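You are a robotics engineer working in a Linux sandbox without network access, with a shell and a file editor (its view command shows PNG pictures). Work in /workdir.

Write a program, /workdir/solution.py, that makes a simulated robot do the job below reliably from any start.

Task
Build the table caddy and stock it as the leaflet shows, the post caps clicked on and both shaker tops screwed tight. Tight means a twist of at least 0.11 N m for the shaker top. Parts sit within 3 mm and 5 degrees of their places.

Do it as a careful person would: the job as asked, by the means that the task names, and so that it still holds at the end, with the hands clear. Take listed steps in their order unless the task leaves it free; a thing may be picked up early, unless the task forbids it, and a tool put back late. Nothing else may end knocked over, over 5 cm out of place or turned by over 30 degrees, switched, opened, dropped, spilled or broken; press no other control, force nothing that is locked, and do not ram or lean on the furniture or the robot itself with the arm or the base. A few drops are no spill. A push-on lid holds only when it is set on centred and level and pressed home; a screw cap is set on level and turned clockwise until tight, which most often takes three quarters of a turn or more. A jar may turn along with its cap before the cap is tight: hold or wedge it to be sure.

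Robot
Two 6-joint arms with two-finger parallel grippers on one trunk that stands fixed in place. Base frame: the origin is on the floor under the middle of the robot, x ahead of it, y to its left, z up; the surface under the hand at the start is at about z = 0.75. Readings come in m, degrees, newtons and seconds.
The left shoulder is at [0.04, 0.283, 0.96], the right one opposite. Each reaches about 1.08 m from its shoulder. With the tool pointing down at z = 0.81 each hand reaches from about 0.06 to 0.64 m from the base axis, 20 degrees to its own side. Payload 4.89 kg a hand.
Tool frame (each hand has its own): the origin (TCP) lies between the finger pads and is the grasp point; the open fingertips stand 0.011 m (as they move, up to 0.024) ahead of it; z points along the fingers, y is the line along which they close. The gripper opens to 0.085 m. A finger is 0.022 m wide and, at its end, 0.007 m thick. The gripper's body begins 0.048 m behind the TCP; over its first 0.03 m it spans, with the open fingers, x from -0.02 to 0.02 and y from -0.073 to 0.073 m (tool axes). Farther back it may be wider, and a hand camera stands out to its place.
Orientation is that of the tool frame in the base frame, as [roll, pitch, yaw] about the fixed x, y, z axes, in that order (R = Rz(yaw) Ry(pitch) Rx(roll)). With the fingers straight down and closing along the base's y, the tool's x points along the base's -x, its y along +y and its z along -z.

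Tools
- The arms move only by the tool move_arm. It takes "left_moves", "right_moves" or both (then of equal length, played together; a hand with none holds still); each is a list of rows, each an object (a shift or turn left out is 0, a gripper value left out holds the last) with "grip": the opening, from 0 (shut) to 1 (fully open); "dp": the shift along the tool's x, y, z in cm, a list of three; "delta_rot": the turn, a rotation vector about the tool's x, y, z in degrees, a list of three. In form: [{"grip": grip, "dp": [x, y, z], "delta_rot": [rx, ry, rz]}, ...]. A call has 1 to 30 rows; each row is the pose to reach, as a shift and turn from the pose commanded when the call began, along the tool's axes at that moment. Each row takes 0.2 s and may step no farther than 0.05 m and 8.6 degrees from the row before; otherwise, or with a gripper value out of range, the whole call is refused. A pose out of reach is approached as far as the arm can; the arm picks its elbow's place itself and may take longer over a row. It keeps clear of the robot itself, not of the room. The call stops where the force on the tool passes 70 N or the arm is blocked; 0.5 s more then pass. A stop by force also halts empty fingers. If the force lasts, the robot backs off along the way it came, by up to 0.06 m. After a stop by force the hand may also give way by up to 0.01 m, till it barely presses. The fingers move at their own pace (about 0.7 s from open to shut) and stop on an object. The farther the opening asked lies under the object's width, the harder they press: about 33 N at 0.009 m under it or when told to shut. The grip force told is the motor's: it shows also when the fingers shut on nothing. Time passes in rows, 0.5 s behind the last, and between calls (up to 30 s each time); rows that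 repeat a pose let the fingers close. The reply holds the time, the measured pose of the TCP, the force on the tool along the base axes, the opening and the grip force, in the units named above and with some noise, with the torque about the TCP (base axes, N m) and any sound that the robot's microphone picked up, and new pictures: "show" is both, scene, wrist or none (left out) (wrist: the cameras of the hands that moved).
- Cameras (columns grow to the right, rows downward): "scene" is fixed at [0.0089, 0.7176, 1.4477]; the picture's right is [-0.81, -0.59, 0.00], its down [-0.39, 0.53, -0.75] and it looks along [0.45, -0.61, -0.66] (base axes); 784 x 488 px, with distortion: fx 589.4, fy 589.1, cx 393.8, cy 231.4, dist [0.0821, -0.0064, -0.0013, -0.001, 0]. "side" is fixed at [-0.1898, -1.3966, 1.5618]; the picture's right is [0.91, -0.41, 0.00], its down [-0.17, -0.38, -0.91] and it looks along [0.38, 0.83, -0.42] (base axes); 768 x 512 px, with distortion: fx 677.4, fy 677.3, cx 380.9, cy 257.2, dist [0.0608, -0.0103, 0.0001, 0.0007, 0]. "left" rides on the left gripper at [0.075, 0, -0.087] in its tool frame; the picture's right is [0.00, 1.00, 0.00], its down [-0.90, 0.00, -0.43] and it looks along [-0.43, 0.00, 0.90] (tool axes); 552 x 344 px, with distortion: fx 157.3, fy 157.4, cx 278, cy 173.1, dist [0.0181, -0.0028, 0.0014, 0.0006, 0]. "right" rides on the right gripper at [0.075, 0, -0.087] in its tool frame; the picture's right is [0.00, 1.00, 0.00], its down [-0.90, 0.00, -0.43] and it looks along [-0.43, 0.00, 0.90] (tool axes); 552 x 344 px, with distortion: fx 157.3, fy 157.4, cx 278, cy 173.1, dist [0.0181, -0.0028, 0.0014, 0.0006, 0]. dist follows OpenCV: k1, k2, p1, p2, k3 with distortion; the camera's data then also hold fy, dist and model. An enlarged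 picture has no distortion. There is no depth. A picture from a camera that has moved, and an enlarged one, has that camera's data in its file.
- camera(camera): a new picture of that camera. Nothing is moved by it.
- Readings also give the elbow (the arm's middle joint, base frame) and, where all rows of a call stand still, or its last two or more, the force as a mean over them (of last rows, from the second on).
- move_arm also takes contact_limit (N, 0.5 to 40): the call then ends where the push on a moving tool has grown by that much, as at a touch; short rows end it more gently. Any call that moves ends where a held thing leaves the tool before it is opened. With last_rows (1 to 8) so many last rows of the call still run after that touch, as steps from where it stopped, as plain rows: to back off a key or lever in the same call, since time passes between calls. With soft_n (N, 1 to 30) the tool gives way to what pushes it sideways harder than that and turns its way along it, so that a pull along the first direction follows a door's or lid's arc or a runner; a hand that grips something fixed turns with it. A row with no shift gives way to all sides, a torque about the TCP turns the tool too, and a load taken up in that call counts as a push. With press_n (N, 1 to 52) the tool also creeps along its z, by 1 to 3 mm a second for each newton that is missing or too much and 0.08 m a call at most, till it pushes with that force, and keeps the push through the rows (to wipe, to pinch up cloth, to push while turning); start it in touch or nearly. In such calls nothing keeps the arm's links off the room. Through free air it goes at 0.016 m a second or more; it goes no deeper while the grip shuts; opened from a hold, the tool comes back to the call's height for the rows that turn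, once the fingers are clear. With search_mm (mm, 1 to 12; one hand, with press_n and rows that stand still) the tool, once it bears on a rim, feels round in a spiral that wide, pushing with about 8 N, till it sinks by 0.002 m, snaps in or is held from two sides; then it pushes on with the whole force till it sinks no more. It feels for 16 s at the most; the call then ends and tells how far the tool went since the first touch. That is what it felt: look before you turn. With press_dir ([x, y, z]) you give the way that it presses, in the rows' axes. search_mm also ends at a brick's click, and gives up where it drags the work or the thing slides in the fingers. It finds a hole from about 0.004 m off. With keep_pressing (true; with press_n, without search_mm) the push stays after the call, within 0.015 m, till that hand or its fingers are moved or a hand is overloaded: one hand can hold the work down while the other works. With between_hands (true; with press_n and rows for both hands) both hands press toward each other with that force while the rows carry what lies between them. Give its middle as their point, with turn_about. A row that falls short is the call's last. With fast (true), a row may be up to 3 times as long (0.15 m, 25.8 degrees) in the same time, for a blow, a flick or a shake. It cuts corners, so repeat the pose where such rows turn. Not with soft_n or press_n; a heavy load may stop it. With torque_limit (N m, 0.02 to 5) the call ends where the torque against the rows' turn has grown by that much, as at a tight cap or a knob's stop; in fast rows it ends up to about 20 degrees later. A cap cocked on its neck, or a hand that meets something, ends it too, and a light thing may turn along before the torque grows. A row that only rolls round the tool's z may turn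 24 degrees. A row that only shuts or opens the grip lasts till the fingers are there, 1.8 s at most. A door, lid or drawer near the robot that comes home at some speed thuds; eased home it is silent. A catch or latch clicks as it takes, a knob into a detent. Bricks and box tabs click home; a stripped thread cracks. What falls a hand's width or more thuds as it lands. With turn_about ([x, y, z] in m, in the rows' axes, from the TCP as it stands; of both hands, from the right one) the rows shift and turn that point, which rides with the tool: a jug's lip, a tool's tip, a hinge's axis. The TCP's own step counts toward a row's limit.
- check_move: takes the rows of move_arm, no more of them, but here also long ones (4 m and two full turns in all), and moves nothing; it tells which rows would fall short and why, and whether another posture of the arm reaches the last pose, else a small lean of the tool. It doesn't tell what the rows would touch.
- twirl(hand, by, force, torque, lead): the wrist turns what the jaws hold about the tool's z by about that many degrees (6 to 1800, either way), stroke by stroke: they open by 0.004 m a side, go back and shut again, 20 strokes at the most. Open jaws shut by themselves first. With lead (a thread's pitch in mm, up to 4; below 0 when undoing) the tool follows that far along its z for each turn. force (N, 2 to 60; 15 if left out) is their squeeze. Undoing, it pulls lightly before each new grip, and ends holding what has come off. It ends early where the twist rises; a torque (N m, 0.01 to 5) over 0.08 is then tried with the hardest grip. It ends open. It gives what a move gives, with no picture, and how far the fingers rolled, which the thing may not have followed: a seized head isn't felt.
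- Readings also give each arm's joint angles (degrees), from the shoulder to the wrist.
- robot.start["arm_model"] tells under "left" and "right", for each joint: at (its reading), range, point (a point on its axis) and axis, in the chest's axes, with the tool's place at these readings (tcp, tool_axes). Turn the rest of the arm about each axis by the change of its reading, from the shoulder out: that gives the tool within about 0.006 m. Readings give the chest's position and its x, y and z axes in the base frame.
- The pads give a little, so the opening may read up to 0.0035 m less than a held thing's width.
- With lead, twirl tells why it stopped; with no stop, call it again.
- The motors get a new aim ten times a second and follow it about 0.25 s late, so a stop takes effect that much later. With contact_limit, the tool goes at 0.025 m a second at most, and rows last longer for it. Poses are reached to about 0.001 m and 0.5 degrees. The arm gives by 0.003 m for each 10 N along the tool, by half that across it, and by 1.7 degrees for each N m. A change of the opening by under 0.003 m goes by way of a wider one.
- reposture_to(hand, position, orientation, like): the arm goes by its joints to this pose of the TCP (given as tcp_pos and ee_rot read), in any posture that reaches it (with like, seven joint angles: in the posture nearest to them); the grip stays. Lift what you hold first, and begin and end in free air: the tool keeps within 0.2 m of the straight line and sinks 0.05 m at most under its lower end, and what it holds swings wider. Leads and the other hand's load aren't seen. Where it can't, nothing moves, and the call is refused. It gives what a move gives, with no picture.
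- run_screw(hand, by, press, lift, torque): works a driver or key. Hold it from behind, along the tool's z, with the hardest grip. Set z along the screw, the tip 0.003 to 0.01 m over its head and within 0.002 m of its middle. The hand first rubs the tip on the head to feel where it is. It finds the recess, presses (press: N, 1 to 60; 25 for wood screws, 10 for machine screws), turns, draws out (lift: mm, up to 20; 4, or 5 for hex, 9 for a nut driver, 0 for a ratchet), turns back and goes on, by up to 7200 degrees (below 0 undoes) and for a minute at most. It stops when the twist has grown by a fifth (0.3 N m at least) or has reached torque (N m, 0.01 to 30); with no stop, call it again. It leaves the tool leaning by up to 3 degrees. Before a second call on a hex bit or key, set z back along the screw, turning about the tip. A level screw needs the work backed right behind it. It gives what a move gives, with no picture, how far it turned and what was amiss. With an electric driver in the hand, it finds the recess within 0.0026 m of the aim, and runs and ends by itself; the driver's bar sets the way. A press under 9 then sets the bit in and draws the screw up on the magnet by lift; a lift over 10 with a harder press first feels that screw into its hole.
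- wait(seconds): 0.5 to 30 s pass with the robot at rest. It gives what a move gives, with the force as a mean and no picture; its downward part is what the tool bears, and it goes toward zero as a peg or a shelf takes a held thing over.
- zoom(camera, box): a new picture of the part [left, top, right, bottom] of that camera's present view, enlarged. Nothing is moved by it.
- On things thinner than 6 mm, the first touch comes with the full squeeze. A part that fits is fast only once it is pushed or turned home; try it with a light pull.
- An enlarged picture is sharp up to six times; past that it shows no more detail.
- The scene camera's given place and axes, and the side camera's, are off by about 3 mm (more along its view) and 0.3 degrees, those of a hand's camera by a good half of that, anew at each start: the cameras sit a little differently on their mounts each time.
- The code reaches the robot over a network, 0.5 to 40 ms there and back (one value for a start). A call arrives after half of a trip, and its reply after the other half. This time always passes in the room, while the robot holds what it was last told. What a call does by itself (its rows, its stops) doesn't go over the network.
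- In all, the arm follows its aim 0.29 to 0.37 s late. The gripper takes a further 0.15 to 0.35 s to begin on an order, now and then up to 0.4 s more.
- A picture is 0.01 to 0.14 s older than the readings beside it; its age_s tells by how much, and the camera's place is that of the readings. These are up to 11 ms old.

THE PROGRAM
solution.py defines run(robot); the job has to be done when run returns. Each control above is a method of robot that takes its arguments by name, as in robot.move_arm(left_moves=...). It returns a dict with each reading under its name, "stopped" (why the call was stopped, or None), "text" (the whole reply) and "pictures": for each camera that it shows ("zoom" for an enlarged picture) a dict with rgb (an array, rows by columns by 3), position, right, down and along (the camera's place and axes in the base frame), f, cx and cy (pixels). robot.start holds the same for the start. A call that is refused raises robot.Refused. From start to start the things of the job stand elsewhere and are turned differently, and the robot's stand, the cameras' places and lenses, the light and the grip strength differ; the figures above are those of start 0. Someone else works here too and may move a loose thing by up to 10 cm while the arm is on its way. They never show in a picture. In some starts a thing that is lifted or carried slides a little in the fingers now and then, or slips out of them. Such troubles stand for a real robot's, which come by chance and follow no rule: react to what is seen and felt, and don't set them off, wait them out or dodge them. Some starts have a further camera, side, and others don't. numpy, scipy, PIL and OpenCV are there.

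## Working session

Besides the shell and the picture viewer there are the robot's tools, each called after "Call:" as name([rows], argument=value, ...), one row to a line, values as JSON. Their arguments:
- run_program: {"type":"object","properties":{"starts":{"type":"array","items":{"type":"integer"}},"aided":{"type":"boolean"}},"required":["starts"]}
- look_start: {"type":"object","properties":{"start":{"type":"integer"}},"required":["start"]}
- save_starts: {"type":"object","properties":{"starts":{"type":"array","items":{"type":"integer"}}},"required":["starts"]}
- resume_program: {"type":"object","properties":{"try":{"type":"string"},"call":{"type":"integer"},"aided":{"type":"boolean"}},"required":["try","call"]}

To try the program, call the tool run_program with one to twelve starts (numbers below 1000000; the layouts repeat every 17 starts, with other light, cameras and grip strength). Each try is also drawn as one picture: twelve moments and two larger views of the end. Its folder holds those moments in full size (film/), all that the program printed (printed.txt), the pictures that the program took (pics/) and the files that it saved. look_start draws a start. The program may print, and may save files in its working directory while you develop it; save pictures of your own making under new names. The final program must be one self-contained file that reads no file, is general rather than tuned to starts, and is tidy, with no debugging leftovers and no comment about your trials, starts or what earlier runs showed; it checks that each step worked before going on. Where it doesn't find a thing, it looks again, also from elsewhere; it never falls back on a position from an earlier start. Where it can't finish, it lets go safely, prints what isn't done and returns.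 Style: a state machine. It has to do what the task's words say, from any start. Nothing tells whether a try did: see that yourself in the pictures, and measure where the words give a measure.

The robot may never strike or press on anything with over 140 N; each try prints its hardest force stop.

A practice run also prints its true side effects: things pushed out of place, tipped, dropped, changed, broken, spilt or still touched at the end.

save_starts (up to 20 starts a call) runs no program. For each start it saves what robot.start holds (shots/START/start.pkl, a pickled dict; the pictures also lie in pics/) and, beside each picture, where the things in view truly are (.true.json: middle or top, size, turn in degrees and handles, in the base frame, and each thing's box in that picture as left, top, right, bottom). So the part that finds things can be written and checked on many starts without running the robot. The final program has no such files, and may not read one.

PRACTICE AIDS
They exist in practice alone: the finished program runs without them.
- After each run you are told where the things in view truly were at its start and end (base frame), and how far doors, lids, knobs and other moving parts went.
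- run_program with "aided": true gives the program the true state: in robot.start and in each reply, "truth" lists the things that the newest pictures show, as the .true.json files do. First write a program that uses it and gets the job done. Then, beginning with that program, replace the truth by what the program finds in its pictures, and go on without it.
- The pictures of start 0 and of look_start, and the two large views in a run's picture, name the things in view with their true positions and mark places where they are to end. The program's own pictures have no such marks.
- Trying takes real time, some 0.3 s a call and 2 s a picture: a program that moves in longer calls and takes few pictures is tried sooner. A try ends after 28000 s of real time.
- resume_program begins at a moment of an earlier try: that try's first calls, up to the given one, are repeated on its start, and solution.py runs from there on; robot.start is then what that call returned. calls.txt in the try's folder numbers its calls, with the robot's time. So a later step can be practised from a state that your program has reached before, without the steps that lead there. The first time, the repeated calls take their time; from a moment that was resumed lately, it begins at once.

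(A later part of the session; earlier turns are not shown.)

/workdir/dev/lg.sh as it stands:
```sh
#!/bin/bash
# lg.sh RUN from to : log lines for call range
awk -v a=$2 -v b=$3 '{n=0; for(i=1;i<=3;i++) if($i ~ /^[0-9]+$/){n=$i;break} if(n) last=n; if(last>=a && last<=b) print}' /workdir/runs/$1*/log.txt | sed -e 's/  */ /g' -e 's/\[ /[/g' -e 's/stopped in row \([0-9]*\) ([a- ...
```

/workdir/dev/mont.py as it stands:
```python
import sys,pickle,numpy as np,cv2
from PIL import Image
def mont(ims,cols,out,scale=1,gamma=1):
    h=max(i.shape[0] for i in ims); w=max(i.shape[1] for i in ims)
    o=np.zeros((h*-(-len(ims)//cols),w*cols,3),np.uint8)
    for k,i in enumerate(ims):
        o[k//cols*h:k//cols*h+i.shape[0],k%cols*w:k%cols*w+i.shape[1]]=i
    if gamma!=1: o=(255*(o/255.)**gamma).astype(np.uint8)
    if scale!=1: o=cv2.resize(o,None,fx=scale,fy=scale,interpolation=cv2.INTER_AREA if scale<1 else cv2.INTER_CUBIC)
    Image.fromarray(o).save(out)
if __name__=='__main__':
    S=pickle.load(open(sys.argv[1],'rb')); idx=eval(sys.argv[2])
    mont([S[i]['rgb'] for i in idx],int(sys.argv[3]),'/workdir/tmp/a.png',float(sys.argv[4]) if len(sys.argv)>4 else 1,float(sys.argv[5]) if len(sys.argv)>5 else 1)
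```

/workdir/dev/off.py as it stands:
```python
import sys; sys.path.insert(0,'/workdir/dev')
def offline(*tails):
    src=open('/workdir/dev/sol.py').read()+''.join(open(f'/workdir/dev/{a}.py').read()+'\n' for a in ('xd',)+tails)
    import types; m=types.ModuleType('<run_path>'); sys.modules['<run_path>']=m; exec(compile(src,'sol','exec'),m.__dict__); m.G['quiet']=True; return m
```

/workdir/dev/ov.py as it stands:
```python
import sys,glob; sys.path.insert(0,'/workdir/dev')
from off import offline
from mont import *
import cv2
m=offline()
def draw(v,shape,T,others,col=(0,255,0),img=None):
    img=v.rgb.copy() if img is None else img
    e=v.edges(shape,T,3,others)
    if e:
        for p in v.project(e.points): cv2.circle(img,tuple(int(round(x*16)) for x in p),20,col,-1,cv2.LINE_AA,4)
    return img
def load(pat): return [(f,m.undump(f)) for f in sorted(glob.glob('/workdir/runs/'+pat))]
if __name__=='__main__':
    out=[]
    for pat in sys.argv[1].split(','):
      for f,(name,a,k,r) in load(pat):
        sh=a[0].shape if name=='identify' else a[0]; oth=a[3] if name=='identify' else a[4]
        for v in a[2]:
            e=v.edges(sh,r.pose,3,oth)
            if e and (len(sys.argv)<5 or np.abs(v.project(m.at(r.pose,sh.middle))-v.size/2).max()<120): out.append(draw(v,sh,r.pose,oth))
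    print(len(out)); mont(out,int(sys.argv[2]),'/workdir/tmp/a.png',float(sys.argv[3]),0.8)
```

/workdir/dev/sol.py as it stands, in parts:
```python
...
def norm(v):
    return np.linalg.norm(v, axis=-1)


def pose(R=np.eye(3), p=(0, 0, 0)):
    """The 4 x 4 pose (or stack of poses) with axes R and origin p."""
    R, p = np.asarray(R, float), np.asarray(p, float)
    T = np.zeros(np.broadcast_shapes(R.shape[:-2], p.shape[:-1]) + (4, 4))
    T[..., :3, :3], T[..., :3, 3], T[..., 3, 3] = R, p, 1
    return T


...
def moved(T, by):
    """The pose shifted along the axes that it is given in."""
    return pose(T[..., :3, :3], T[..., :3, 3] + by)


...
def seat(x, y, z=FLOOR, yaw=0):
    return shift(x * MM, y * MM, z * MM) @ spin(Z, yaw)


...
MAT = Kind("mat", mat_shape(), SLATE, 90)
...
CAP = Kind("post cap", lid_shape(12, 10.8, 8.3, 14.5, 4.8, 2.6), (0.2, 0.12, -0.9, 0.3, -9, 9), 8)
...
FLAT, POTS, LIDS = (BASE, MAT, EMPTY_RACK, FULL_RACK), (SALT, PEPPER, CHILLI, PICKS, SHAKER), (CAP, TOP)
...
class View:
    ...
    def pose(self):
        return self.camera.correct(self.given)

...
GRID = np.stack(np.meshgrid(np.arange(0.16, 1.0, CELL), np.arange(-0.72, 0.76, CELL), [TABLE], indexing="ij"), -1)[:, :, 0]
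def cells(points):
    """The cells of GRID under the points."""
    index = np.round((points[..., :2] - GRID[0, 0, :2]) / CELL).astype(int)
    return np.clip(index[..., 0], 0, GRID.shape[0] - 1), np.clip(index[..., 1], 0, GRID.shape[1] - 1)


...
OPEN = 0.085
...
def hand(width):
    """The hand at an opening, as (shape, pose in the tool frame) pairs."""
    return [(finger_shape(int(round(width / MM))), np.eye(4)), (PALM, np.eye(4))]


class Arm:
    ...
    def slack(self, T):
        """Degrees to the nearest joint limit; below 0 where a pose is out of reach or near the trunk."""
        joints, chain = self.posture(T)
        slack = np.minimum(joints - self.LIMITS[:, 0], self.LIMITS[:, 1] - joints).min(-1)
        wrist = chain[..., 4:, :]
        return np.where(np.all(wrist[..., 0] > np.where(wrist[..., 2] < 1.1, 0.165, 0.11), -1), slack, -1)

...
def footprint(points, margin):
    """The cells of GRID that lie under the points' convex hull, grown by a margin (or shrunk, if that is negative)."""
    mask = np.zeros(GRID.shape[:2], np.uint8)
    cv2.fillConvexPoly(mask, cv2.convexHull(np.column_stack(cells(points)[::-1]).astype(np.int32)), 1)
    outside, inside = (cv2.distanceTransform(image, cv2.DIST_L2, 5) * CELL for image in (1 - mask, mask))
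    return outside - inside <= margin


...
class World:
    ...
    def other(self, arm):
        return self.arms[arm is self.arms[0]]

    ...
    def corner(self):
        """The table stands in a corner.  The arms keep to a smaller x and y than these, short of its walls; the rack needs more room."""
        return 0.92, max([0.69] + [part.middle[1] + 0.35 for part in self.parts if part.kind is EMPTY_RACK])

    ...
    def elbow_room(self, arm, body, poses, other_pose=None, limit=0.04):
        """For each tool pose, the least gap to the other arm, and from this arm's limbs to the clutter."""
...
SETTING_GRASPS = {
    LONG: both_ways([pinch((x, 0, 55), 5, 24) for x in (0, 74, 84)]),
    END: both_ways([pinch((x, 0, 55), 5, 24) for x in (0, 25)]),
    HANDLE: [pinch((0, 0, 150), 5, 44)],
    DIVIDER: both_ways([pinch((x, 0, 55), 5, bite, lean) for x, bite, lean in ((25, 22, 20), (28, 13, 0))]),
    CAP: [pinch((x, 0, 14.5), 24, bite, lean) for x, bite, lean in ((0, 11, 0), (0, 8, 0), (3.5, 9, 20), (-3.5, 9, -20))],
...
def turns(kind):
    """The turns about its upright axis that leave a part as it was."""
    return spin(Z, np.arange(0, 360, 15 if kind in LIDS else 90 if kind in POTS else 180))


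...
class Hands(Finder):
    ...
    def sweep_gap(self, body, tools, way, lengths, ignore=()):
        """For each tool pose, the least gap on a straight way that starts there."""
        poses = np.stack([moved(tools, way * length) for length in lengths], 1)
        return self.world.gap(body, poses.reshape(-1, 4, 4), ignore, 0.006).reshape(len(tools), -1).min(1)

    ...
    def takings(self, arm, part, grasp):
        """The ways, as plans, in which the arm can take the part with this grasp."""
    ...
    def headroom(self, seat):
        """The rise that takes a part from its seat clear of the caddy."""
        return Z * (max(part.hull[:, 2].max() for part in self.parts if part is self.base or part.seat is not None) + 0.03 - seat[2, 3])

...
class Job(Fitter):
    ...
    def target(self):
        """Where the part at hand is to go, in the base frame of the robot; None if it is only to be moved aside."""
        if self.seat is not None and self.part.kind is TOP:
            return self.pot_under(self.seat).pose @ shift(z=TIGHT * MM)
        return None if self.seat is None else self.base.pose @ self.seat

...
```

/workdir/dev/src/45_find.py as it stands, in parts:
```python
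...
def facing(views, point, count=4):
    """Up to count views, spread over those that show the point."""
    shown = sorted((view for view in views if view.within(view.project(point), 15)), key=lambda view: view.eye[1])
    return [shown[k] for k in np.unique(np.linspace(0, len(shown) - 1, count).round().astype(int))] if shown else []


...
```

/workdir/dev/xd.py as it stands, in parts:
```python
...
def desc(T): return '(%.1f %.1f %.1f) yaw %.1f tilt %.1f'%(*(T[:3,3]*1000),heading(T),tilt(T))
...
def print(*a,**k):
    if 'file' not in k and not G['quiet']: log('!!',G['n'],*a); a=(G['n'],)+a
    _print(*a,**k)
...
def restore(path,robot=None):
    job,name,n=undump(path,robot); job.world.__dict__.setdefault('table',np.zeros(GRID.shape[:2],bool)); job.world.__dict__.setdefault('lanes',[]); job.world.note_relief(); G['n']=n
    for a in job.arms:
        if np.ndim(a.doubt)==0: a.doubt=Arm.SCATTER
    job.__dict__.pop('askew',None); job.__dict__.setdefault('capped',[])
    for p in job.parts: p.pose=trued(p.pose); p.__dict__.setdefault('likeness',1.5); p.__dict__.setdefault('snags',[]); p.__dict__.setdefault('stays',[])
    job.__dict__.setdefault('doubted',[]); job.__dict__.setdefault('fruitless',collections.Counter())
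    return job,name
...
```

Call:
run_program(starts=[153,154,155,156,157,158,159,160,161,162,163,164])

```text
start 153: the simulator could not run this start; take another

start 154: the simulator could not run this start; take another

start 155: the simulator could not run this start; take another

start 156: the program ran to its end; ended at 1657 s after 934 calls; force stops 0; side effects: none; picture: runs/054_start156/film.png
truly, at the start (base frame, m): caddy base middle [0.489, 0.096, 0.791], turned -90.0 degrees; handle board middle [0.48, 0.447, 0.833], turned -2.0 degrees; long board middle [0.478, 0.407, 0.785], turned -2.0 degrees; end board middle [0.408, 0.323, 0.785], turned -2.0 degrees; cross divider middle [0.407, 0.28, 0.785], turned -2.0 degrees; long board middle [0.477, 0.364, 0.785], turned -2.0 degrees; end board middle [0.544, 0.319, 0.785], turned -2.0 degrees; cross divider middle [0.543, 0.276, 0.785], turned -2.0 degrees; salt pot middle [0.347, 0.019, 0.789], turned -89.0 degrees; pepper pot middle [0.346, -0.234, 0.797], turned -8.0 degrees; chilli pot middle [0.439, -0.363, 0.793], turned 119.0 degrees; toothpick pot middle [0.559, -0.287, 0.798], turned 100.0 degrees; sugar sachet carton middle [0.459, -0.094, 0.792], turned 159.0 degrees; cream napkin wad middle [0.575, -0.145, 0.81], turned -90.0 degrees; post cap middle [0.318, -0.164, 0.757], turned -158.0 degrees; post cap middle [0.381, 0.077, 0.757], turned -81.0 degrees
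truly, at the end (base frame, m): caddy base middle [0.49, 0.098, 0.791], turned -90.0 degrees; handle board middle [0.491, 0.097, 0.843], turned -90.0 degrees; long board middle [0.435, 0.097, 0.795], turned -90.0 degrees; end board middle [0.491, -0.017, 0.795], turned 0.0 degrees; cross divider middle [0.491, 0.038, 0.795], turned 1.0 degrees; long board middle [0.545, 0.098, 0.795], turned -90.0 degrees; end board middle [0.49, 0.212, 0.795], turned 0.0 degrees; cross divider middle [0.491, 0.156, 0.796], turned 3.0 degrees; salt pot middle [0.464, 0.182, 0.807], turned -90.0 degrees; pepper pot middle [0.464, 0.012, 0.807], turned 0.0 degrees; chilli pot middle [0.517, 0.182, 0.807], turned -89.0 degrees; toothpick pot middle [0.516, 0.013, 0.808], turned 90.0 degrees; sugar sachet carton middle [0.463, 0.098, 0.802], turned 91.0 degrees; cream napkin wad middle [0.518, 0.098, 0.82], turned -90.0 degrees; post cap middle [0.545, -0.016, 0.831], turned 162.0 degrees; post cap middle [0.544, 0.212, 0.831], turned -54.0 degrees
240 Trouble: the end board does not go down to its place.
934 The caddy is built and stocked.

start 157: the program ran to its end; ended at 1724 s after 922 calls; force stops 0; side effects: none; picture: runs/054_start157/film.png
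truly, at the start (base frame, m): caddy base middle [0.613, 0.084, 0.791], turned 90.0 degrees; handle board middle [0.52, 0.448, 0.833], turned 0.0 degrees; long board middle [0.52, 0.408, 0.785], turned 0.0 degrees; end board middle [0.452, 0.322, 0.785], turned 0.0 degrees; cross divider middle [0.452, 0.279, 0.785], turned 0.0 degrees; long board middle [0.52, 0.365, 0.785], turned 0.0 degrees; end board middle [0.588, 0.322, 0.785], turned 0.0 degrees; cross divider middle [0.588, 0.279, 0.785], turned 0.0 degrees; salt pot middle [0.461, -0.035, 0.789], turned 73.0 degrees; pepper pot middle [0.523, -0.175, 0.797], turned 144.0 degrees; chilli pot middle [0.64, -0.258, 0.797], turned -146.0 degrees; toothpick pot middle [0.415, -0.42, 0.79], turned -155.0 degrees; sugar sachet carton middle [0.435, 0.073, 0.784], turned 14.0 degrees; cream napkin wad middle [0.625, -0.145, 0.81], turned -90.0 degrees; post cap middle [0.455, 0.186, 0.757], turned 159.0 degrees; post cap middle [0.386, -0.008, 0.757], turned -24.0 degrees
truly, at the end (base frame, m): caddy base middle [0.613, 0.087, 0.791], turned 90.0 degrees; handle board middle [0.614, 0.086, 0.843], turned -90.0 degrees; long board middle [0.558, 0.087, 0.795], turned -90.0 degrees; end board middle [0.613, -0.027, 0.795], turned 0.0 degrees; cross divider middle [0.614, 0.027, 0.795], turned 0.0 degrees; long board middle [0.668, 0.087, 0.795], turned -90.0 degrees; end board middle [0.615, 0.201, 0.795], turned 0.0 degrees; cross divider middle [0.615, 0.145, 0.795], turned 1.0 degrees; salt pot middle [0.589, 0.172, 0.807], turned 87.0 degrees; pepper pot middle [0.588, 0.003, 0.807], turned 180.0 degrees; chilli pot middle [0.639, 0.171, 0.807], turned -89.0 degrees; toothpick pot middle [0.639, 0.003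, 0.808], turned 180.0 degrees; sugar sachet carton middle [0.586, 0.088, 0.802], turned -90.0 degrees; cream napkin wad middle [0.641, 0.087, 0.82], turned 90.0 degrees; post cap middle [0.669, 0.201, 0.831], turned 163.0 degrees; post cap middle [0.667, -0.027, 0.831], turned -71.0 degrees
491 Trouble: the fingers did not close on the post cap.
922 The caddy is built and stocked.

start 158: the simulator could not run this start; take another

start 159: the program ran to its end; ended at 1676 s after 892 calls; force stops 0; side effects: none; picture: runs/054_start159/film.png
truly, at the start (base frame, m): caddy base middle [0.486, 0.137, 0.791], turned -41.0 degrees; handle board middle [0.497, 0.481, 0.833], turned 1.0 degrees; long board middle [0.498, 0.441, 0.785], turned 1.0 degrees; end board middle [0.431, 0.354, 0.785], turned 1.0 degrees; cross divider middle [0.431, 0.311, 0.785], turned 1.0 degrees; long board middle [0.498, 0.398, 0.785], turned 1.0 degrees; end board middle [0.567, 0.356, 0.785], turned 1.0 degrees; cross divider middle [0.567, 0.313, 0.785], turned 1.0 degrees; salt pot middle [0.471, -0.376, 0.789], turned 157.0 degrees; pepper pot middle [0.502, -0.326, 0.792], turned -88.0 degrees; chilli pot middle [0.503, -0.23, 0.797], turned -90.0 degrees; toothpick pot middle [0.575, -0.23, 0.798], turned -90.0 degrees; sugar sachet carton middle [0.501, -0.125, 0.792], turned 113.0 degrees; cream napkin wad middle [0.575, -0.095, 0.81], turned -90.0 degrees; post cap middle [0.602, -0.329, 0.757], turned 90.0 degrees; post cap middle [0.401, -0.065, 0.765], turned 84.0 degrees
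truly, at the end (base frame, m): caddy base middle [0.486, 0.137, 0.791], turned -41.0 degrees; handle board middle [0.486, 0.138, 0.843], turned -41.0 degrees; long board middle [0.45, 0.095, 0.795], turned -41.0 degrees; end board middle [0.572, 0.064, 0.795], turned 49.0 degrees; cross divider middle [0.53, 0.1, 0.795], turned 49.0 degrees; long board middle [0.521, 0.179, 0.795], turned -41.0 degrees; end board middle [0.399, 0.212, 0.795], turned 49.0 degrees; cross divider middle [0.441, 0.177, 0.795], turned 52.0 degrees; salt pot middle [0.405, 0.172, 0.807], turned -134.0 degrees; pepper pot middle [0.531, 0.063, 0.807], turned -45.0 degrees; chilli pot middle [0.438, 0.211, 0.807], turned -131.0 degrees; toothpick pot middle [0.565, 0.101, 0.808], turned -41.0 degrees; sugar sachet carton middle [0.468, 0.117, 0.802], turned -41.0 degrees; cream napkin wad middle [0.503, 0.158, 0.82], turned -42.0 degrees; post cap middle [0.536, 0.022, 0.831], turned 168.0 degrees; post cap middle [0.364, 0.17, 0.831], turned 141.0 degrees
892 The caddy is built and stocked.

start 160: the program ran to its end; ended at 1692 s after 913 calls; force stops 0; side effects: none; picture: runs/054_start160/film.png
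truly, at the start (base frame, m): caddy base middle [0.522, 0.089, 0.791], turned 4.0 degrees; handle board middle [0.51, 0.414, 0.833], turned 10.0 degrees; long board middle [0.517, 0.374, 0.785], turned 10.0 degrees; end board middle [0.464, 0.278, 0.785], turned 10.0 degrees; cross divider middle [0.472, 0.235, 0.785], turned 10.0 degrees; long board middle [0.524, 0.332, 0.785], turned 10.0 degrees; end board middle [0.599, 0.301, 0.785], turned 10.0 degrees; cross divider middle [0.606, 0.258, 0.785], turned 10.0 degrees; salt pot middle [0.567, -0.203, 0.797], turned -2.0 degrees; pepper pot middle [0.441, -0.164, 0.797], turned 72.0 degrees; chilli pot middle [0.419, -0.493, 0.789], turned -73.0 degrees; toothpick pot middle [0.604, -0.375, 0.798], turned 5.0 degrees; sugar sachet carton middle [0.511, -0.082, 0.784], turned -170.0 degrees; cream napkin wad middle [0.625, -0.195, 0.81], turned -90.0 degrees; post cap middle [0.429, -0.096, 0.757], turned -90.0 degrees; post cap middle [0.642, -0.029, 0.757], turned 123.0 degrees
truly, at the end (base frame, m): caddy base middle [0.523, 0.089, 0.791], turned 5.0 degrees; handle board middle [0.522, 0.088, 0.843], turned 5.0 degrees; long board middle [0.518, 0.144, 0.795], turned 5.0 degrees; end board middle [0.409, 0.08, 0.795], turned -85.0 degrees; cross divider middle [0.464, 0.084, 0.795], turned -82.0 degrees; long board middle [0.527, 0.035, 0.795], turned 5.0 degrees; end board middle [0.636, 0.098, 0.795], turned -85.0 degrees; cross divider middle [0.581, 0.093, 0.795], turned -85.0 degrees; salt pot middle [0.605, 0.121, 0.807], turned 5.0 degrees; pepper pot middle [0.437, 0.108, 0.807], turned 96.0 degrees; chilli pot middle [0.608, 0.071, 0.807], turned 5.0 degrees; toothpick pot middle [0.441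, 0.057, 0.808], turned 95.0 degrees; sugar sachet carton middle [0.519, 0.115, 0.802], turned -175.0 degrees; cream napkin wad middle [0.524, 0.062, 0.82], turned 5.0 degrees; post cap middle [0.413, 0.026, 0.831], turned -55.0 degrees; post cap middle [0.632, 0.153, 0.831], turned 158.0 degrees
636 Trouble: the shaker top does not rest on its pot.
913 The caddy is built and stocked.

start 161: the program ran to its end; ended at 1638 s after 899 calls; force stops 0; side effects: none; picture: runs/054_start161/film.png
truly, at the start (base frame, m): caddy base middle [0.515, 0.185, 0.791], turned -90.0 degrees; handle board middle [0.458, 0.548, 0.833], turned 9.0 degrees; long board middle [0.465, 0.508, 0.785], turned 9.0 degrees; end board middle [0.412, 0.412, 0.785], turned 9.0 degrees; cross divider middle [0.419, 0.37, 0.785], turned 9.0 degrees; long board middle [0.472, 0.466, 0.785], turned 9.0 degrees; end board middle [0.546, 0.435, 0.785], turned 9.0 degrees; cross divider middle [0.553, 0.392, 0.785], turned 9.0 degrees; salt pot middle [0.625, 0.205, 0.789], turned -175.0 degrees; pepper pot middle [0.519, -0.324, 0.789], turned 52.0 degrees; chilli pot middle [0.528, -0.213, 0.797], turned 88.0 degrees; toothpick pot middle [0.333, -0.016, 0.798], turned 51.0 degrees; sugar sachet carton middle [0.434, -0.016, 0.792], turned 13.0 degrees; cream napkin wad middle [0.566, -0.037, 0.81], turned -87.0 degrees; post cap middle [0.362, 0.134, 0.757], turned -35.0 degrees; post cap middle [0.648, -0.096, 0.757], turned -121.0 degrees
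truly, at the end (base frame, m): caddy base middle [0.515, 0.185, 0.791], turned -90.0 degrees; handle board middle [0.516, 0.185, 0.843], turned -90.0 degrees; long board middle [0.46, 0.184, 0.795], turned -90.0 degrees; end board middle [0.515, 0.071, 0.795], turned 0.0 degrees; cross divider middle [0.515, 0.126, 0.795], turned 0.0 degrees; long board middle [0.57, 0.184, 0.795], turned -90.0 degrees; end board middle [0.515, 0.299, 0.795], turned 0.0 degrees; cross divider middle [0.516, 0.243, 0.795], turned -2.0 degrees; salt pot middle [0.49, 0.268, 0.807], turned 178.0 degrees; pepper pot middle [0.49, 0.101, 0.807], turned 90.0 degrees; chilli pot middle [0.541, 0.268, 0.807], turned -90.0 degrees; toothpick pot middle [0.54, 0.101, 0.808], turned 0.0 degrees; sugar sachet carton middle [0.488, 0.183, 0.802], turned 90.0 degrees; cream napkin wad middle [0.542, 0.184, 0.82], turned -90.0 degrees; post cap middle [0.569, 0.299, 0.831], turned -13.0 degrees; post cap middle [0.46, 0.299, 0.831], turned -106.0 degrees
899 The caddy is built and stocked.

start 162: the program ran to its end; ended at 1705 s after 941 calls; force stops 0; side effects: none; picture: runs/054_start162/film.png
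truly, at the start (base frame, m): caddy base middle [0.444, 0.125, 0.791], turned -89.0 degrees; handle board middle [0.447, 0.488, 0.833], turned 5.0 degrees; long board middle [0.45, 0.447, 0.785], turned 5.0 degrees; end board middle [0.389, 0.356, 0.785], turned 5.0 degrees; cross divider middle [0.393, 0.313, 0.785], turned 5.0 degrees; long board middle [0.454, 0.405, 0.785], turned 5.0 degrees; end board middle [0.525, 0.367, 0.785], turned 5.0 degrees; cross divider middle [0.528, 0.324, 0.785], turned 5.0 degrees; salt pot middle [0.529, -0.332, 0.789], turned 43.0 degrees; pepper pot middle [0.45, -0.335, 0.789], turned 125.0 degrees; chilli pot middle [0.478, -0.208, 0.797], turned -166.0 degrees; toothpick pot middle [0.369, -0.072, 0.798], turned -66.0 degrees; sugar sachet carton middle [0.453, -0.095, 0.792], turned -90.0 degrees; cream napkin wad middle [0.525, -0.095, 0.81], turned -90.0 degrees; post cap middle [0.353, -0.224, 0.765], turned -4.0 degrees; post cap middle [0.278, -0.303, 0.757], turned 28.0 degrees
truly, at the end (base frame, m): caddy base middle [0.414, 0.127, 0.791], turned -102.0 degrees; handle board middle [0.415, 0.127, 0.843], turned -102.0 degrees; long board middle [0.36, 0.138, 0.795], turned -102.0 degrees; end board middle [0.391, 0.016, 0.795], turned -12.0 degrees; cross divider middle [0.403, 0.07, 0.795], turned -15.0 degrees; long board middle [0.468, 0.115, 0.795], turned -102.0 degrees; end board middle [0.439, 0.239, 0.795], turned -12.0 degrees; cross divider middle [0.427, 0.185, 0.795], turned -13.0 degrees; salt pot middle [0.406, 0.215, 0.807], turned -13.0 degrees; pepper pot middle [0.372, 0.05, 0.807], turned 168.0 degrees; chilli pot middle [0.459, 0.203, 0.807], turned -104.0 degrees; toothpick pot middle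 [0.422, 0.04, 0.808], turned -102.0 degrees; sugar sachet carton middle [0.389, 0.133, 0.802], turned -102.0 degrees; cream napkin wad middle [0.441, 0.122, 0.82], turned -102.0 degrees; post cap middle [0.492, 0.227, 0.831], turned 77.0 degrees; post cap middle [0.337, 0.027, 0.831], turned 78.0 degrees
276 Trouble: the end board does not enter its slots.
700 Trouble: the shaker top slipped out of the fingers.
710 Trouble: the caddy is not where it was.
941 The caddy is built and stocked.

start 163: the program ran to its end; ended at 1158 s after 653 calls; force stops 0; side effects: none; picture: runs/054_start163/film.png
truly, at the start (base frame, m): caddy base middle [0.513, -0.011, 0.791], turned 58.0 degrees; handle board middle [0.535, 0.361, 0.833], turned -1.0 degrees; long board middle [0.534, 0.32, 0.785], turned -1.0 degrees; end board middle [0.464, 0.236, 0.785], turned -1.0 degrees; cross divider middle [0.463, 0.193, 0.785], turned -1.0 degrees; long board middle [0.533, 0.277, 0.785], turned -1.0 degrees; end board middle [0.6, 0.233, 0.785], turned -1.0 degrees; cross divider middle [0.599, 0.19, 0.785], turned -1.0 degrees; salt pot middle [0.623, -0.339, 0.797], turned 170.0 degrees; pepper pot middle [0.401, -0.216, 0.797], turned -117.0 degrees; chilli pot middle [0.632, -0.474, 0.789], turned -89.0 degrees; toothpick pot middle [0.546, -0.341, 0.798], turned -138.0 degrees; sugar sachet carton middle [0.51, -0.435, 0.792], turned -2.0 degrees; cream napkin wad middle [0.625, -0.245, 0.81], turned -90.0 degrees; post cap middle [0.365, -0.31, 0.757], turned 106.0 degrees; post cap middle [0.563, -0.243, 0.765], turned -149.0 degrees
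truly, at the end (base frame, m): caddy base middle [0.513, -0.011, 0.791], turned 58.0 degrees; handle board middle [0.513, -0.011, 0.843], turned -122.0 degrees; long board middle [0.467, 0.018, 0.795], turned -122.0 degrees; end board middle [0.452, -0.107, 0.795], turned -32.0 degrees; cross divider middle [0.482, -0.06, 0.795], turned -32.0 degrees; long board middle [0.559, -0.04, 0.795], turned 58.0 degrees; end board middle [0.574, 0.086, 0.795], turned -32.0 degrees; cross divider middle [0.544, 0.038, 0.795], turned -32.0 degrees; salt pot middle [0.623, -0.339, 0.797], turned 170.0 degrees; pepper pot middle [0.401, -0.216, 0.797], turned -117.0 degrees; chilli pot middle [0.632, -0.474, 0.789], turned -89.0 degrees; toothpick pot middle [0.546, -0.341, 0.798], turned -138.0 degrees; sugar sachet carton middle [0.51, -0.435, 0.792], turned -2.0 degrees; cream napkin wad middle [0.625, -0.245, 0.81], turned -90.0 degrees; post cap middle [0.365, -0.31, 0.757], turned 106.0 degrees; post cap middle [0.528, 0.115, 0.831], turned -169.0 degrees
469 Trouble: the hand cannot get at the post cap.
477 Trouble: the hand cannot get at the post cap.
629 Trouble: the hand cannot get at the post cap.
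637 Trouble: the hand cannot get at the post cap.
645 Trouble: the hand cannot get at the post cap.
653 Not done: one post cap is not fitted; one salt pot is not fitted; one chilli pot is not fitted; one pepper pot is not fitted; one toothpick pot is not fitted; one shaker top is not fitted; one shaker top is not fitted; one sugar carton is not fitted; one napkin wad is not fitted.

start 164: the program ran to its end; ended at 1637 s after 880 calls; force stops 0; side effects: none; picture: runs/054_start164/film.png
truly, at the start (base frame, m): caddy base middle [0.55, 0.148, 0.791], turned -91.0 degrees; handle board middle [0.519, 0.52, 0.833], turned 7.0 degrees; long board middle [0.524, 0.48, 0.785], turned 7.0 degrees; end board middle [0.467, 0.386, 0.785], turned 7.0 degrees; cross divider middle [0.472, 0.344, 0.785], turned 7.0 degrees; long board middle [0.529, 0.437, 0.785], turned 7.0 degrees; end board middle [0.602, 0.403, 0.785], turned 7.0 degrees; cross divider middle [0.607, 0.36, 0.785], turned 7.0 degrees; salt pot middle [0.514, -0.014, 0.794], turned 1.0 degrees; pepper pot middle [0.413, -0.127, 0.797], turned -14.0 degrees; chilli pot middle [0.437, -0.058, 0.797], turned -152.0 degrees; toothpick pot middle [0.611, -0.274, 0.798], turned -173.0 degrees; sugar sachet carton middle [0.54, -0.141, 0.792], turned -84.0 degrees; cream napkin wad middle [0.625, -0.095, 0.81], turned -90.0 degrees; post cap middle [0.693, 0.092, 0.757], turned 69.0 degrees; post cap middle [0.709, -0.102, 0.757], turned 80.0 degrees
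truly, at the end (base frame, m): caddy base middle [0.55, 0.148, 0.791], turned -91.0 degrees; handle board middle [0.551, 0.148, 0.843], turned -91.0 degrees; long board middle [0.495, 0.148, 0.795], turned -91.0 degrees; end board middle [0.549, 0.034, 0.795], turned -1.0 degrees; cross divider middle [0.55, 0.089, 0.796], turned 1.0 degrees; long board middle [0.605, 0.147, 0.795], turned -91.0 degrees; end board middle [0.551, 0.262, 0.795], turned -1.0 degrees; cross divider middle [0.551, 0.207, 0.795], turned 2.0 degrees; salt pot middle [0.526, 0.233, 0.807], turned -1.0 degrees; pepper pot middle [0.524, 0.064, 0.807], turned -1.0 degrees; chilli pot middle [0.575, 0.232, 0.807], turned -92.0 degrees; toothpick pot middle [0.574, 0.063, 0.808], turned -91.0 degrees; sugar sachet carton middle [0.522, 0.147, 0.802], turned -90.0 degrees; cream napkin wad middle [0.577, 0.146, 0.82], turned -91.0 degrees; post cap middle [0.496, 0.262, 0.831], turned 38.0 degrees; post cap middle [0.605, 0.261, 0.831], turned 104.0 degrees
880 The caddy is built and stocked.
```

```bash
cd /workdir; pgrep -af drop.py; dev/lg.sh 054_start163 425 653 150 | grep -v "^ [0-9]* [0-9.]* [lr] [0-9]* " | grep -v "still_there\|refit_load" | cut -c1-150 | head -60
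```

```text
!! sound 431 heard: snap
== 434 choose 751s real 1692 cpu 126 post cap
== 434 take 751s real 1692 cpu 126 post cap
 > seize post cap right cost 3.0 open 38 tool (457.1 -362.1 788.2) yaw 66.8 tilt 180.0 grasp (0.0 0.0 30.7) yaw 180.0 tilt 180.0
== 439 carry 766s real 1704 cpu 126 post cap
== 440 fit 771s real 1712 cpu 127 post cap
!! sound 448 heard: snap
== 451 choose 787s real 1731 cpu 127 post cap
== 451 take 787s real 1731 cpu 127 post cap
 > seize post cap right cost 3.1 open 38 tool (432.0 -430.0 788.3) yaw -3.1 tilt 180.0 grasp (0.0 0.0 30.7) yaw 180.0 tilt 180.0
== 457 carry 803s real 1743 cpu 128 post cap
== 458 fit 807s real 1748 cpu 128 post cap
!! sound 466 heard: snap
== 469 choose 824s real 1767 cpu 128 post cap
== 469 take 824s real 1767 cpu 128 post cap
!! 469 Trouble: the hand cannot get at the post cap.
== 469 recover 824s real 1770 cpu 131 post cap
== 473 take 832s real 1775 cpu 131 post cap
 > 477 study CAP sup 0.72 n 78 d=(-0.2 -0.1 -0.1) r=(-0.0 -0.0 -176.0) (365.1 -310.1 749.7) yaw -127.3 tilt 0.0 col 0.89
!! 477 Trouble: the hand cannot get at the post cap.
== 477 recover 837s real 1784 cpu 135 post cap
== 481 doubt 847s real 1790 cpu 135 post cap
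 > detect post cap 0.54(662 553 t74) 0.47(527 119 t23) 0.35(666 590 t32) 0.29(626 48 t89) 0.26(536 -94 t90) 0.24(617 593 t79)
 > 517 study CAP sup 0.39 n 180 d=(-2.4 5.5 -2.5) r=(15.6 -8.9 84.0) (651.4 550.6 776.8) yaw 92.7 tilt 90.5 col 0.72
 > 521 study CAP sup 0.42 n 48 d=(7.5 -7.3 -0.2) r=(145.9 -6.6 -87.7) (526.8 112.0 770.4) yaw -58.3 tilt 96.3 col 0.49
 > 525 study CAP sup 0.47 n 157 d=(10.2 -8.8 15.4) r=(46.5 -98.1 -138.5) (657.4 597.1 783.7) yaw 5.9 tilt 101.7 col 0.80
 > 529 study CAP sup 0.51 n 53 d=(1.5 -1.6 10.6) r=(-138.3 -98.7 10.5) (628.3 45.3 760.9) yaw 59.6 tilt 79.0 col 0.10
 > detect post cap 0.44(672 544 t61) 0.44(569 -31 t73) 0.42(674 581 t63) 0.33(551 121 t0) 0.28(403 -90 t92) 0.22(614 36 t66)
 > 568 study CAP sup 0.44 n 151 d=(-7.0 4.8 12.5) r=(103.8 119.1 23.6) (681.1 539.6 764.1) yaw -83.8 tilt 93.4 col 0.87
 > 572 study CAP sup 0.40 n 36 d=(5.9 4.9 -1.6) r=(8.6 -2.1 -0.2) (565.7 -24.5 755.9) yaw -67.1 tilt 69.4 col 0.13
 > 576 study CAP sup 0.25 n 127 d=(2.2 -10.4 -8.8) r=(-24.7 59.1 -33.3) (657.6 589.5 757.8) yaw 146.2 tilt 0.0 col 0.61
 > 580 study CAP sup 0.35 n 90 d=(18.3 -9.8 12.4) r=(-94.9 83.8 70.9) (555.8 101.2 762.4) yaw -144.5 tilt 112.4 col 0.09
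 > detect post cap 0.56(655 583 t87) 0.56(660 546 t88) 0.28(609 51 t102) 0.27(456 23 t69) 0.27(509 120 t25) 0.22(451 -96 t82)
 > 616 study CAP sup 0.75 n 20 d=(-13.5 -1.8 0.3) r=(173.0 -13.9 42.7) (456.6 20.4 758.5) yaw -156.8 tilt 83.6 col 0.10
 > 621 study CAP sup 0.68 n 11 d=(-7.6 11.8 -5.6) r=(5.2 133.6 -7.4) (466.0 -94.0 759.5) yaw -46.1 tilt 51.5 col 0.28
 > 625 study CAP sup 0.73 n 17 d=(-12.2 -3.5 -3.6) r=(-107.3 118.0 -31.1) (558.9 60.6 758.8) yaw -123.2 tilt 71.0 col 0.29
== 625 choose 1107s real 2052 cpu 189 post cap
== 625 take 1107s real 2052 cpu 189 post cap
 > 629 study CAP sup 0.82 n 82 d=(-0.0 0.1 0.1) r=(0.0 -0.0 -23.9) (365.2 -310.1 749.8) yaw -151.2 tilt 0.0 col 0.91
!! 629 Trouble: the hand cannot get at the post cap.
== 629 recover 1113s real 2060 cpu 192 post cap
== 633 take 1122s real 2065 cpu 192 post cap
 > 637 study CAP sup 0.82 n 83 d=(0.1 -0.2 -0.3) r=(0.0 -0.0 -157.9) (365.0 -310.0 749.5) yaw 50.9 tilt 0.0 col 0.95
!! 637 Trouble: the hand cannot get at the post cap.
== 637 recover 1127s real 2072 cpu 195 post cap
== 641 take 1136s real 2077 cpu 196 post cap
 > 645 study CAP sup 0.82 n 85 d=(0.2 -0.1 -0.2) r=(-0.0 0.0 137.3) (365.2 -309.9 749.3) yaw -171.9 tilt 0.0 col 0.90
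!! 645 Trouble: the hand cannot get at the post cap.
== 645 recover 1140s real 2085 cpu 199 post cap
== 649 stop 1149s real 2092 cpu 199 post cap
!! 653 Not done: one post cap is not fitted; one salt pot is not fitted; one chilli pot is not fitted; one pepper pot is not fitted; one toothpick pot
END 1158s real 2098 cpu 199 base (513.3 -11.1 749.6) yaw -122.2 tilt 0.0
 final divider d=(-0.0 0.1 -0.0) r=(0.0 -0.0 0.5)
 final divider d=(0.4 -1.0 -0.1) r=(-0.1 -0.0 0.6)
 final end board d=(-0.6 -0.3 -0.2) r=(0.0 -0.0 -0.0)
 final end board d=(0.2 0.0 -0.8) r=(0.0 -0.0 -0.0)
 final long board d=(0.2 -0.1 0.4) r=(0.0 0.0 0.1)
 final long board d=(0.3 0.2 0.1) r=(0.0 0.1 0.0)
 final handle d=(0.4 0.0 0.1) r=(0.0 0.1 -0.1)
 final post cap d=(0.0 0.0 0.0) r=(0.0 0.0 0.0)
```

```bash
cd /workdir; wc -l tmp/d2.txt tmp/d3.txt; grep -h "FAIL" tmp/d2.txt tmp/d3.txt | cut -c1-200; grep "final" runs/054_start159/log.txt | cut -c1-80
```

```text
  40 tmp/d2.txt
  41 tmp/d3.txt
  81 total
316 L0 FAIL napkin wad tilt 90 (491 -138): [the hand cannot get at the napkin wad.] EXC SystemError('seek napkin wad')    def seek(kind,near=None): raise SystemError('seek '+kind.name) | 3s 0 cpu
323 L14 FAIL end board tilt 90 (634 476): end:l3 [the hand cannot get at the end board.] [the hand cannot get at the end board.] [the hand cannot get at the end board.] [the hand cannot get at the end
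328 L4 FAIL napkin wad tilt 90 (544 -155): [the hand cannot get at the napkin wad.] EXC SystemError('seek napkin wad')    def seek(kind,near=None): raise SystemError('seek '+kind.name) | 3s 1 cpu
330 L8 FAIL napkin wad tilt 90 (515 -40): [the hand cannot get at the napkin wad.] EXC SystemError('seek napkin wad')    def seek(kind,near=None): raise SystemError('seek '+kind.name) | 3s 1 cpu
331 L1 FAIL handle tilt 90 (438 542): [the hand cannot get at the handle.] [the hand cannot get at the handle.] [the hand cannot get at the handle.] [the hand cannot get at the handle.] [the hand cann
400 L13 FAIL post cap tilt 90 (611 -479): post:l3 post:r2 ->(580 -304) post:r2 ->(460 -148) post:r4 [the right arm found no way.] ->(460 -148) post:r4 EXC SystemError('hang')    def hang(*a): raise Sy
432 L12 FAIL salt pot tilt 90 (445 -2): [the hand cannot get at the salt pot.] EXC SystemError('seek salt pot')    def seek(kind,near=None): raise SystemError('seek '+kind.name) | 3s 4 cpu
  final divider d=(0.9 0.5 0.0) r=(-0.1 -0.0 -2.7)
  final divider d=(0.8 0.5 -0.7) r=(0.0 -0.0 2.6)
  final end board d=(-0.1 0.1 0.1) r=(-0.1 0.0 -0.0)
  final end board d=(0.1 0.2 0.4) r=(0.1 -0.0 0.0)
  final long board d=(-0.4 -0.4 0.1) r=(-0.1 -0.0 0.1)
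  final long board d=(0.4 0.3 -0.0) r=(0.2 -0.0 0.2)
  final handle d=(-0.6 0.5 -0.0) r=(0.1 0.0 -0.2)
  final sugar carton d=(-0.0 0.5 0.3) r=(-0.0 -0.0 0.3)
  final napkin wad d=(-0.1 -0.8 1.0) r=(-0.2 -0.1 -1.2)
  final chilli pot d=(0.7 -0.1 1.1) r=(-0.0 0.2 0.4)
  final shaker d=(0.8 -0.4 0.1) r=(-0.0 0.0 -2.9)
  final toothpick pot d=(0.1 -1.4 1.5) r=(0.1 0.1 0.6)
  final post cap d=(0.0 0.0 -0.0) r=(-0.0 -0.0 0.0)
  final post cap d=(0.0 -0.0 -0.0) r=(-0.0 -0.0 0.0)
  final post cap d=(-0.0 0.0 -0.0) r=(-0.0 -0.0 0.0)
  final post cap d=(-0.0 -0.0 -0.0) r=(-0.0 -0.0 0.0)
  final shaker d=(-1.3 -1.4 0.1) r=(0.0 -0.0 -2.9)
```

```bash
cd /workdir; cat > tmp/t23.py <<'E'
import sys,glob; sys.path.insert(0,'dev')
import ov; m=ov.m
globals().update({k:v for k,v in m.__dict__.items() if not k.startswith('__') and k!='print'})
job,_=restore(glob.glob('runs/054_start163/ck/0469_take*')[0])
part=job.part; seat=job.target(); W=job.world
print(desc(seat),[(q.kind.name,(q.middle*1e3).round().tolist()) for q in job.parts if q.seat is None], W.corner())
for arm in job.arms:
    for grasp in SETTING_GRASPS[CAP]:
        tools=seat@turns(CAP)@grasp.tool
        sl=np.minimum(arm.slack(tools), arm.slack(moved(tools, job.headroom(seat))))
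        el=W.elbow_room(arm,hand(OPEN),tools,W.other(arm).parking)
        g=job.sweep_gap(hand(grasp.width + 0.004), tools, Z, np.arange(0, 0.1, 0.016), [part])
        print(arm.name,'slack',(sl>2).sum(),'elbow',(el>.02).sum(),'gap',(g>.0006).sum(),'max %.4f'%g.max(),'all',((sl>2)&(el>.02)&(g>.0006)).sum(),'takings',len(job.takings(arm,part,grasp)))
img=np.zeros((*GRID.shape[:2],3),np.uint8); img[footprint(GRID[W.table],0)]=60
for q in job.parts: img[footprint(q.hull,0)]=(120,120,120) if q.kind in FLAT else (0,200,0)
img[W.clutter>0]=(0,0,255); img[cells(seat[None,:3,3])]=(255,255,0)
c=np.argwhere(W.clutter>0); d=norm((GRID[W.clutter>0]-seat[:3,3])[:,:2]); k=np.argsort(d)[:3]; print(GRID[W.clutter>0][k],W.clutter[W.clutter>0][k],d[k]); d=norm((GRID[W.clutter>0]-part.middle)[:,:2]); k=np.argsort(d)[:3]; print(GRID[W.clutter>0][k],W.clutter[W.clutter>0][k],d[k])
cv2.imwrite('tmp/a.png',cv2.resize(img[::-1,::-1],None,fx=2,fy=2,interpolation=0))
E
python3 tmp/t23.py | cut -c1-600
```

```text
(498.7 -136.6 822.6) yaw -122.2 tilt 0.0 [('base', [513.0, -11.0, 790.0]), ('leaflet', [881.0, -40.0, 840.0]), ('rack', [533.0, 277.0, 760.0]), ('mat', [482.0, -310.0, 756.0]), ('sugar carton', [510.0, -435.0, 792.0]), ('napkin wad', [625.0, -245.0, 810.0]), ('chilli pot', [632.0, -474.0, 789.0]), ('salt pot', [623.0, -339.0, 797.0]), ('toothpick pot', [546.0, -341.0, 798.0]), ('pepper pot', [401.0, -216.0, 797.0]), ('shaker top', [501.0, -541.0, 758.0]), ('shaker top', [479.0, -215.0, 766.0]), ('post cap', [365.0, -310.0, 757.0])] (0.92, 0.69)
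left slack 22 elbow 24 gap 24 max 0.0039 all 22 takings 0
left slack 22 elbow 24 gap 24 max 0.0060 all 22 takings 0
left slack 22 elbow 24 gap 22 max 0.0060 all 20 takings 0
left slack 22 elbow 24 gap 22 max 0.0060 all 20 takings 0
right slack 22 elbow 24 gap 24 max 0.0039 all 22 takings 0
right slack 22 elbow 24 gap 24 max 0.0060 all 22 takings 0
right slack 22 elbow 24 gap 22 max 0.0060 all 20 takings 0
right slack 22 elbow 24 gap 22 max 0.0060 all 20 takings 0
[[ 0.68 -0.34  0.75]
 [ 0.69 -0.34  0.75]
 [ 0.68 -0.34  0.75]] [0.06 0.06 0.06] [0.27 0.27 0.28]
[[ 0.29 -0.48  0.75]
 [ 0.29 -0.48  0.75]
 [ 0.28 -0.48  0.75]] [0.07 0.07 0.07] [0.18 0.18 0.18]
```

```bash
cd /workdir; cat >> tmp/t23.py <<'E'
for run in ('054_start163','053_start146'):
    j,_=restore(sorted(glob.glob(f'runs/{run}/ck/*_count*'))[0]); print(run,[desc(q.pose) for q in j.parts if q.kind is MAT])
from mont import mont
f,(name,a,k,r)=ov.load('054_start163/rec/*detect_MAT*')[0]; print([(round(s,2),desc(T)) for s,T in r])
mat=[q for q in job.parts if q.kind is MAT][0]; out=[]
for v in facing(a[1],mat.pose[:3,3],4): out.append(ov.draw(v,MAT.shape,mat.pose,()))
mont(out,2,'tmp/a.png',0.8,0.8)
E
python3 tmp/t23.py | tail -3 | cut -c1-300; sed -n '/^def detect/,/^def level/p' dev/src/45_find.py | head -60; grep -n -A12 "^def hovering" dev/src/45_find.py
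```

```text
054_start163 ['(481.9 -310.2 758.4) yaw 90.2 tilt 180.0']
053_start146 ['(519.6 -310.3 750.2) yaw 90.0 tilt 0.0']
[(np.float64(0.69), '(481.7 -309.9 757.9) yaw 90.1 tilt 180.0')]
def detect(kind, views, heights, taken, tries, least=0.3):
    """Likely poses of things of a kind, with their scores, best first, away from the (shape, pose) pairs that are taken."""
    def vacant(point):
        return kind in FLAT or all(shape.distance(at(inv(T), point)[None])[0] > 3 * MM for shape, T in taken)

    found = []
    for spot in [spot for spot in blobs(kind, views, heights) if vacant(spot) and facing(views, spot)][:tries]:
        near = facing(views, spot)
        score, T = search(kind, spot, near, 0.9)
        if kind is FULL_RACK:
            slots = [T @ spin(Z, turn) @ shift(y=slot * 43 * MM) for turn in (0, 180) for slot in (-2, -1, 0, 1, 2)]
            score, T = max((breed(kind, S[None], near, freedom((6, 6, 0), (0, 0, 3))) for S in slots), key=lambda result: result[0])
        if kind in (*POTS, *LIDS, CARTON):
            score += 0.3 * (stands_out(kind, T, heights) - 0.7)
        found.append((score, T))
    kept = []
    for score, T in sorted(found, key=lambda entry: -entry[0]):
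        middle = at(T, kind.shape.middle)
        if score > least and vacant(middle) and all(norm((middle - at(S, kind.shape.middle))[:2]) > 0.02 for _, S in kept):
            kept.append((score, T))
    return kept
151:def hovering(shape, T):
152-    """How high a thing's lowest point is above the nearest of the usual supports."""
153-    return min(apply(T, shape.hull)[:, 2].min() - TABLE - np.array([0, MAT_TOP, FLOOR * MM]), key=abs)
154-
155-
156-def level(shape, T):
157-    """The pose with its most nearly level face made level, resting on the nearest of the usual supports."""
158-    up = T[:3, np.argmax(np.abs(T[2, :3]))]
159-    T = turned(T, swing(up * np.sign(up[2]), Z), at(T, shape.middle))
160-    return moved(T, -hovering(shape, T) * Z)
161-
162-
163-def pierced(T, views):
```

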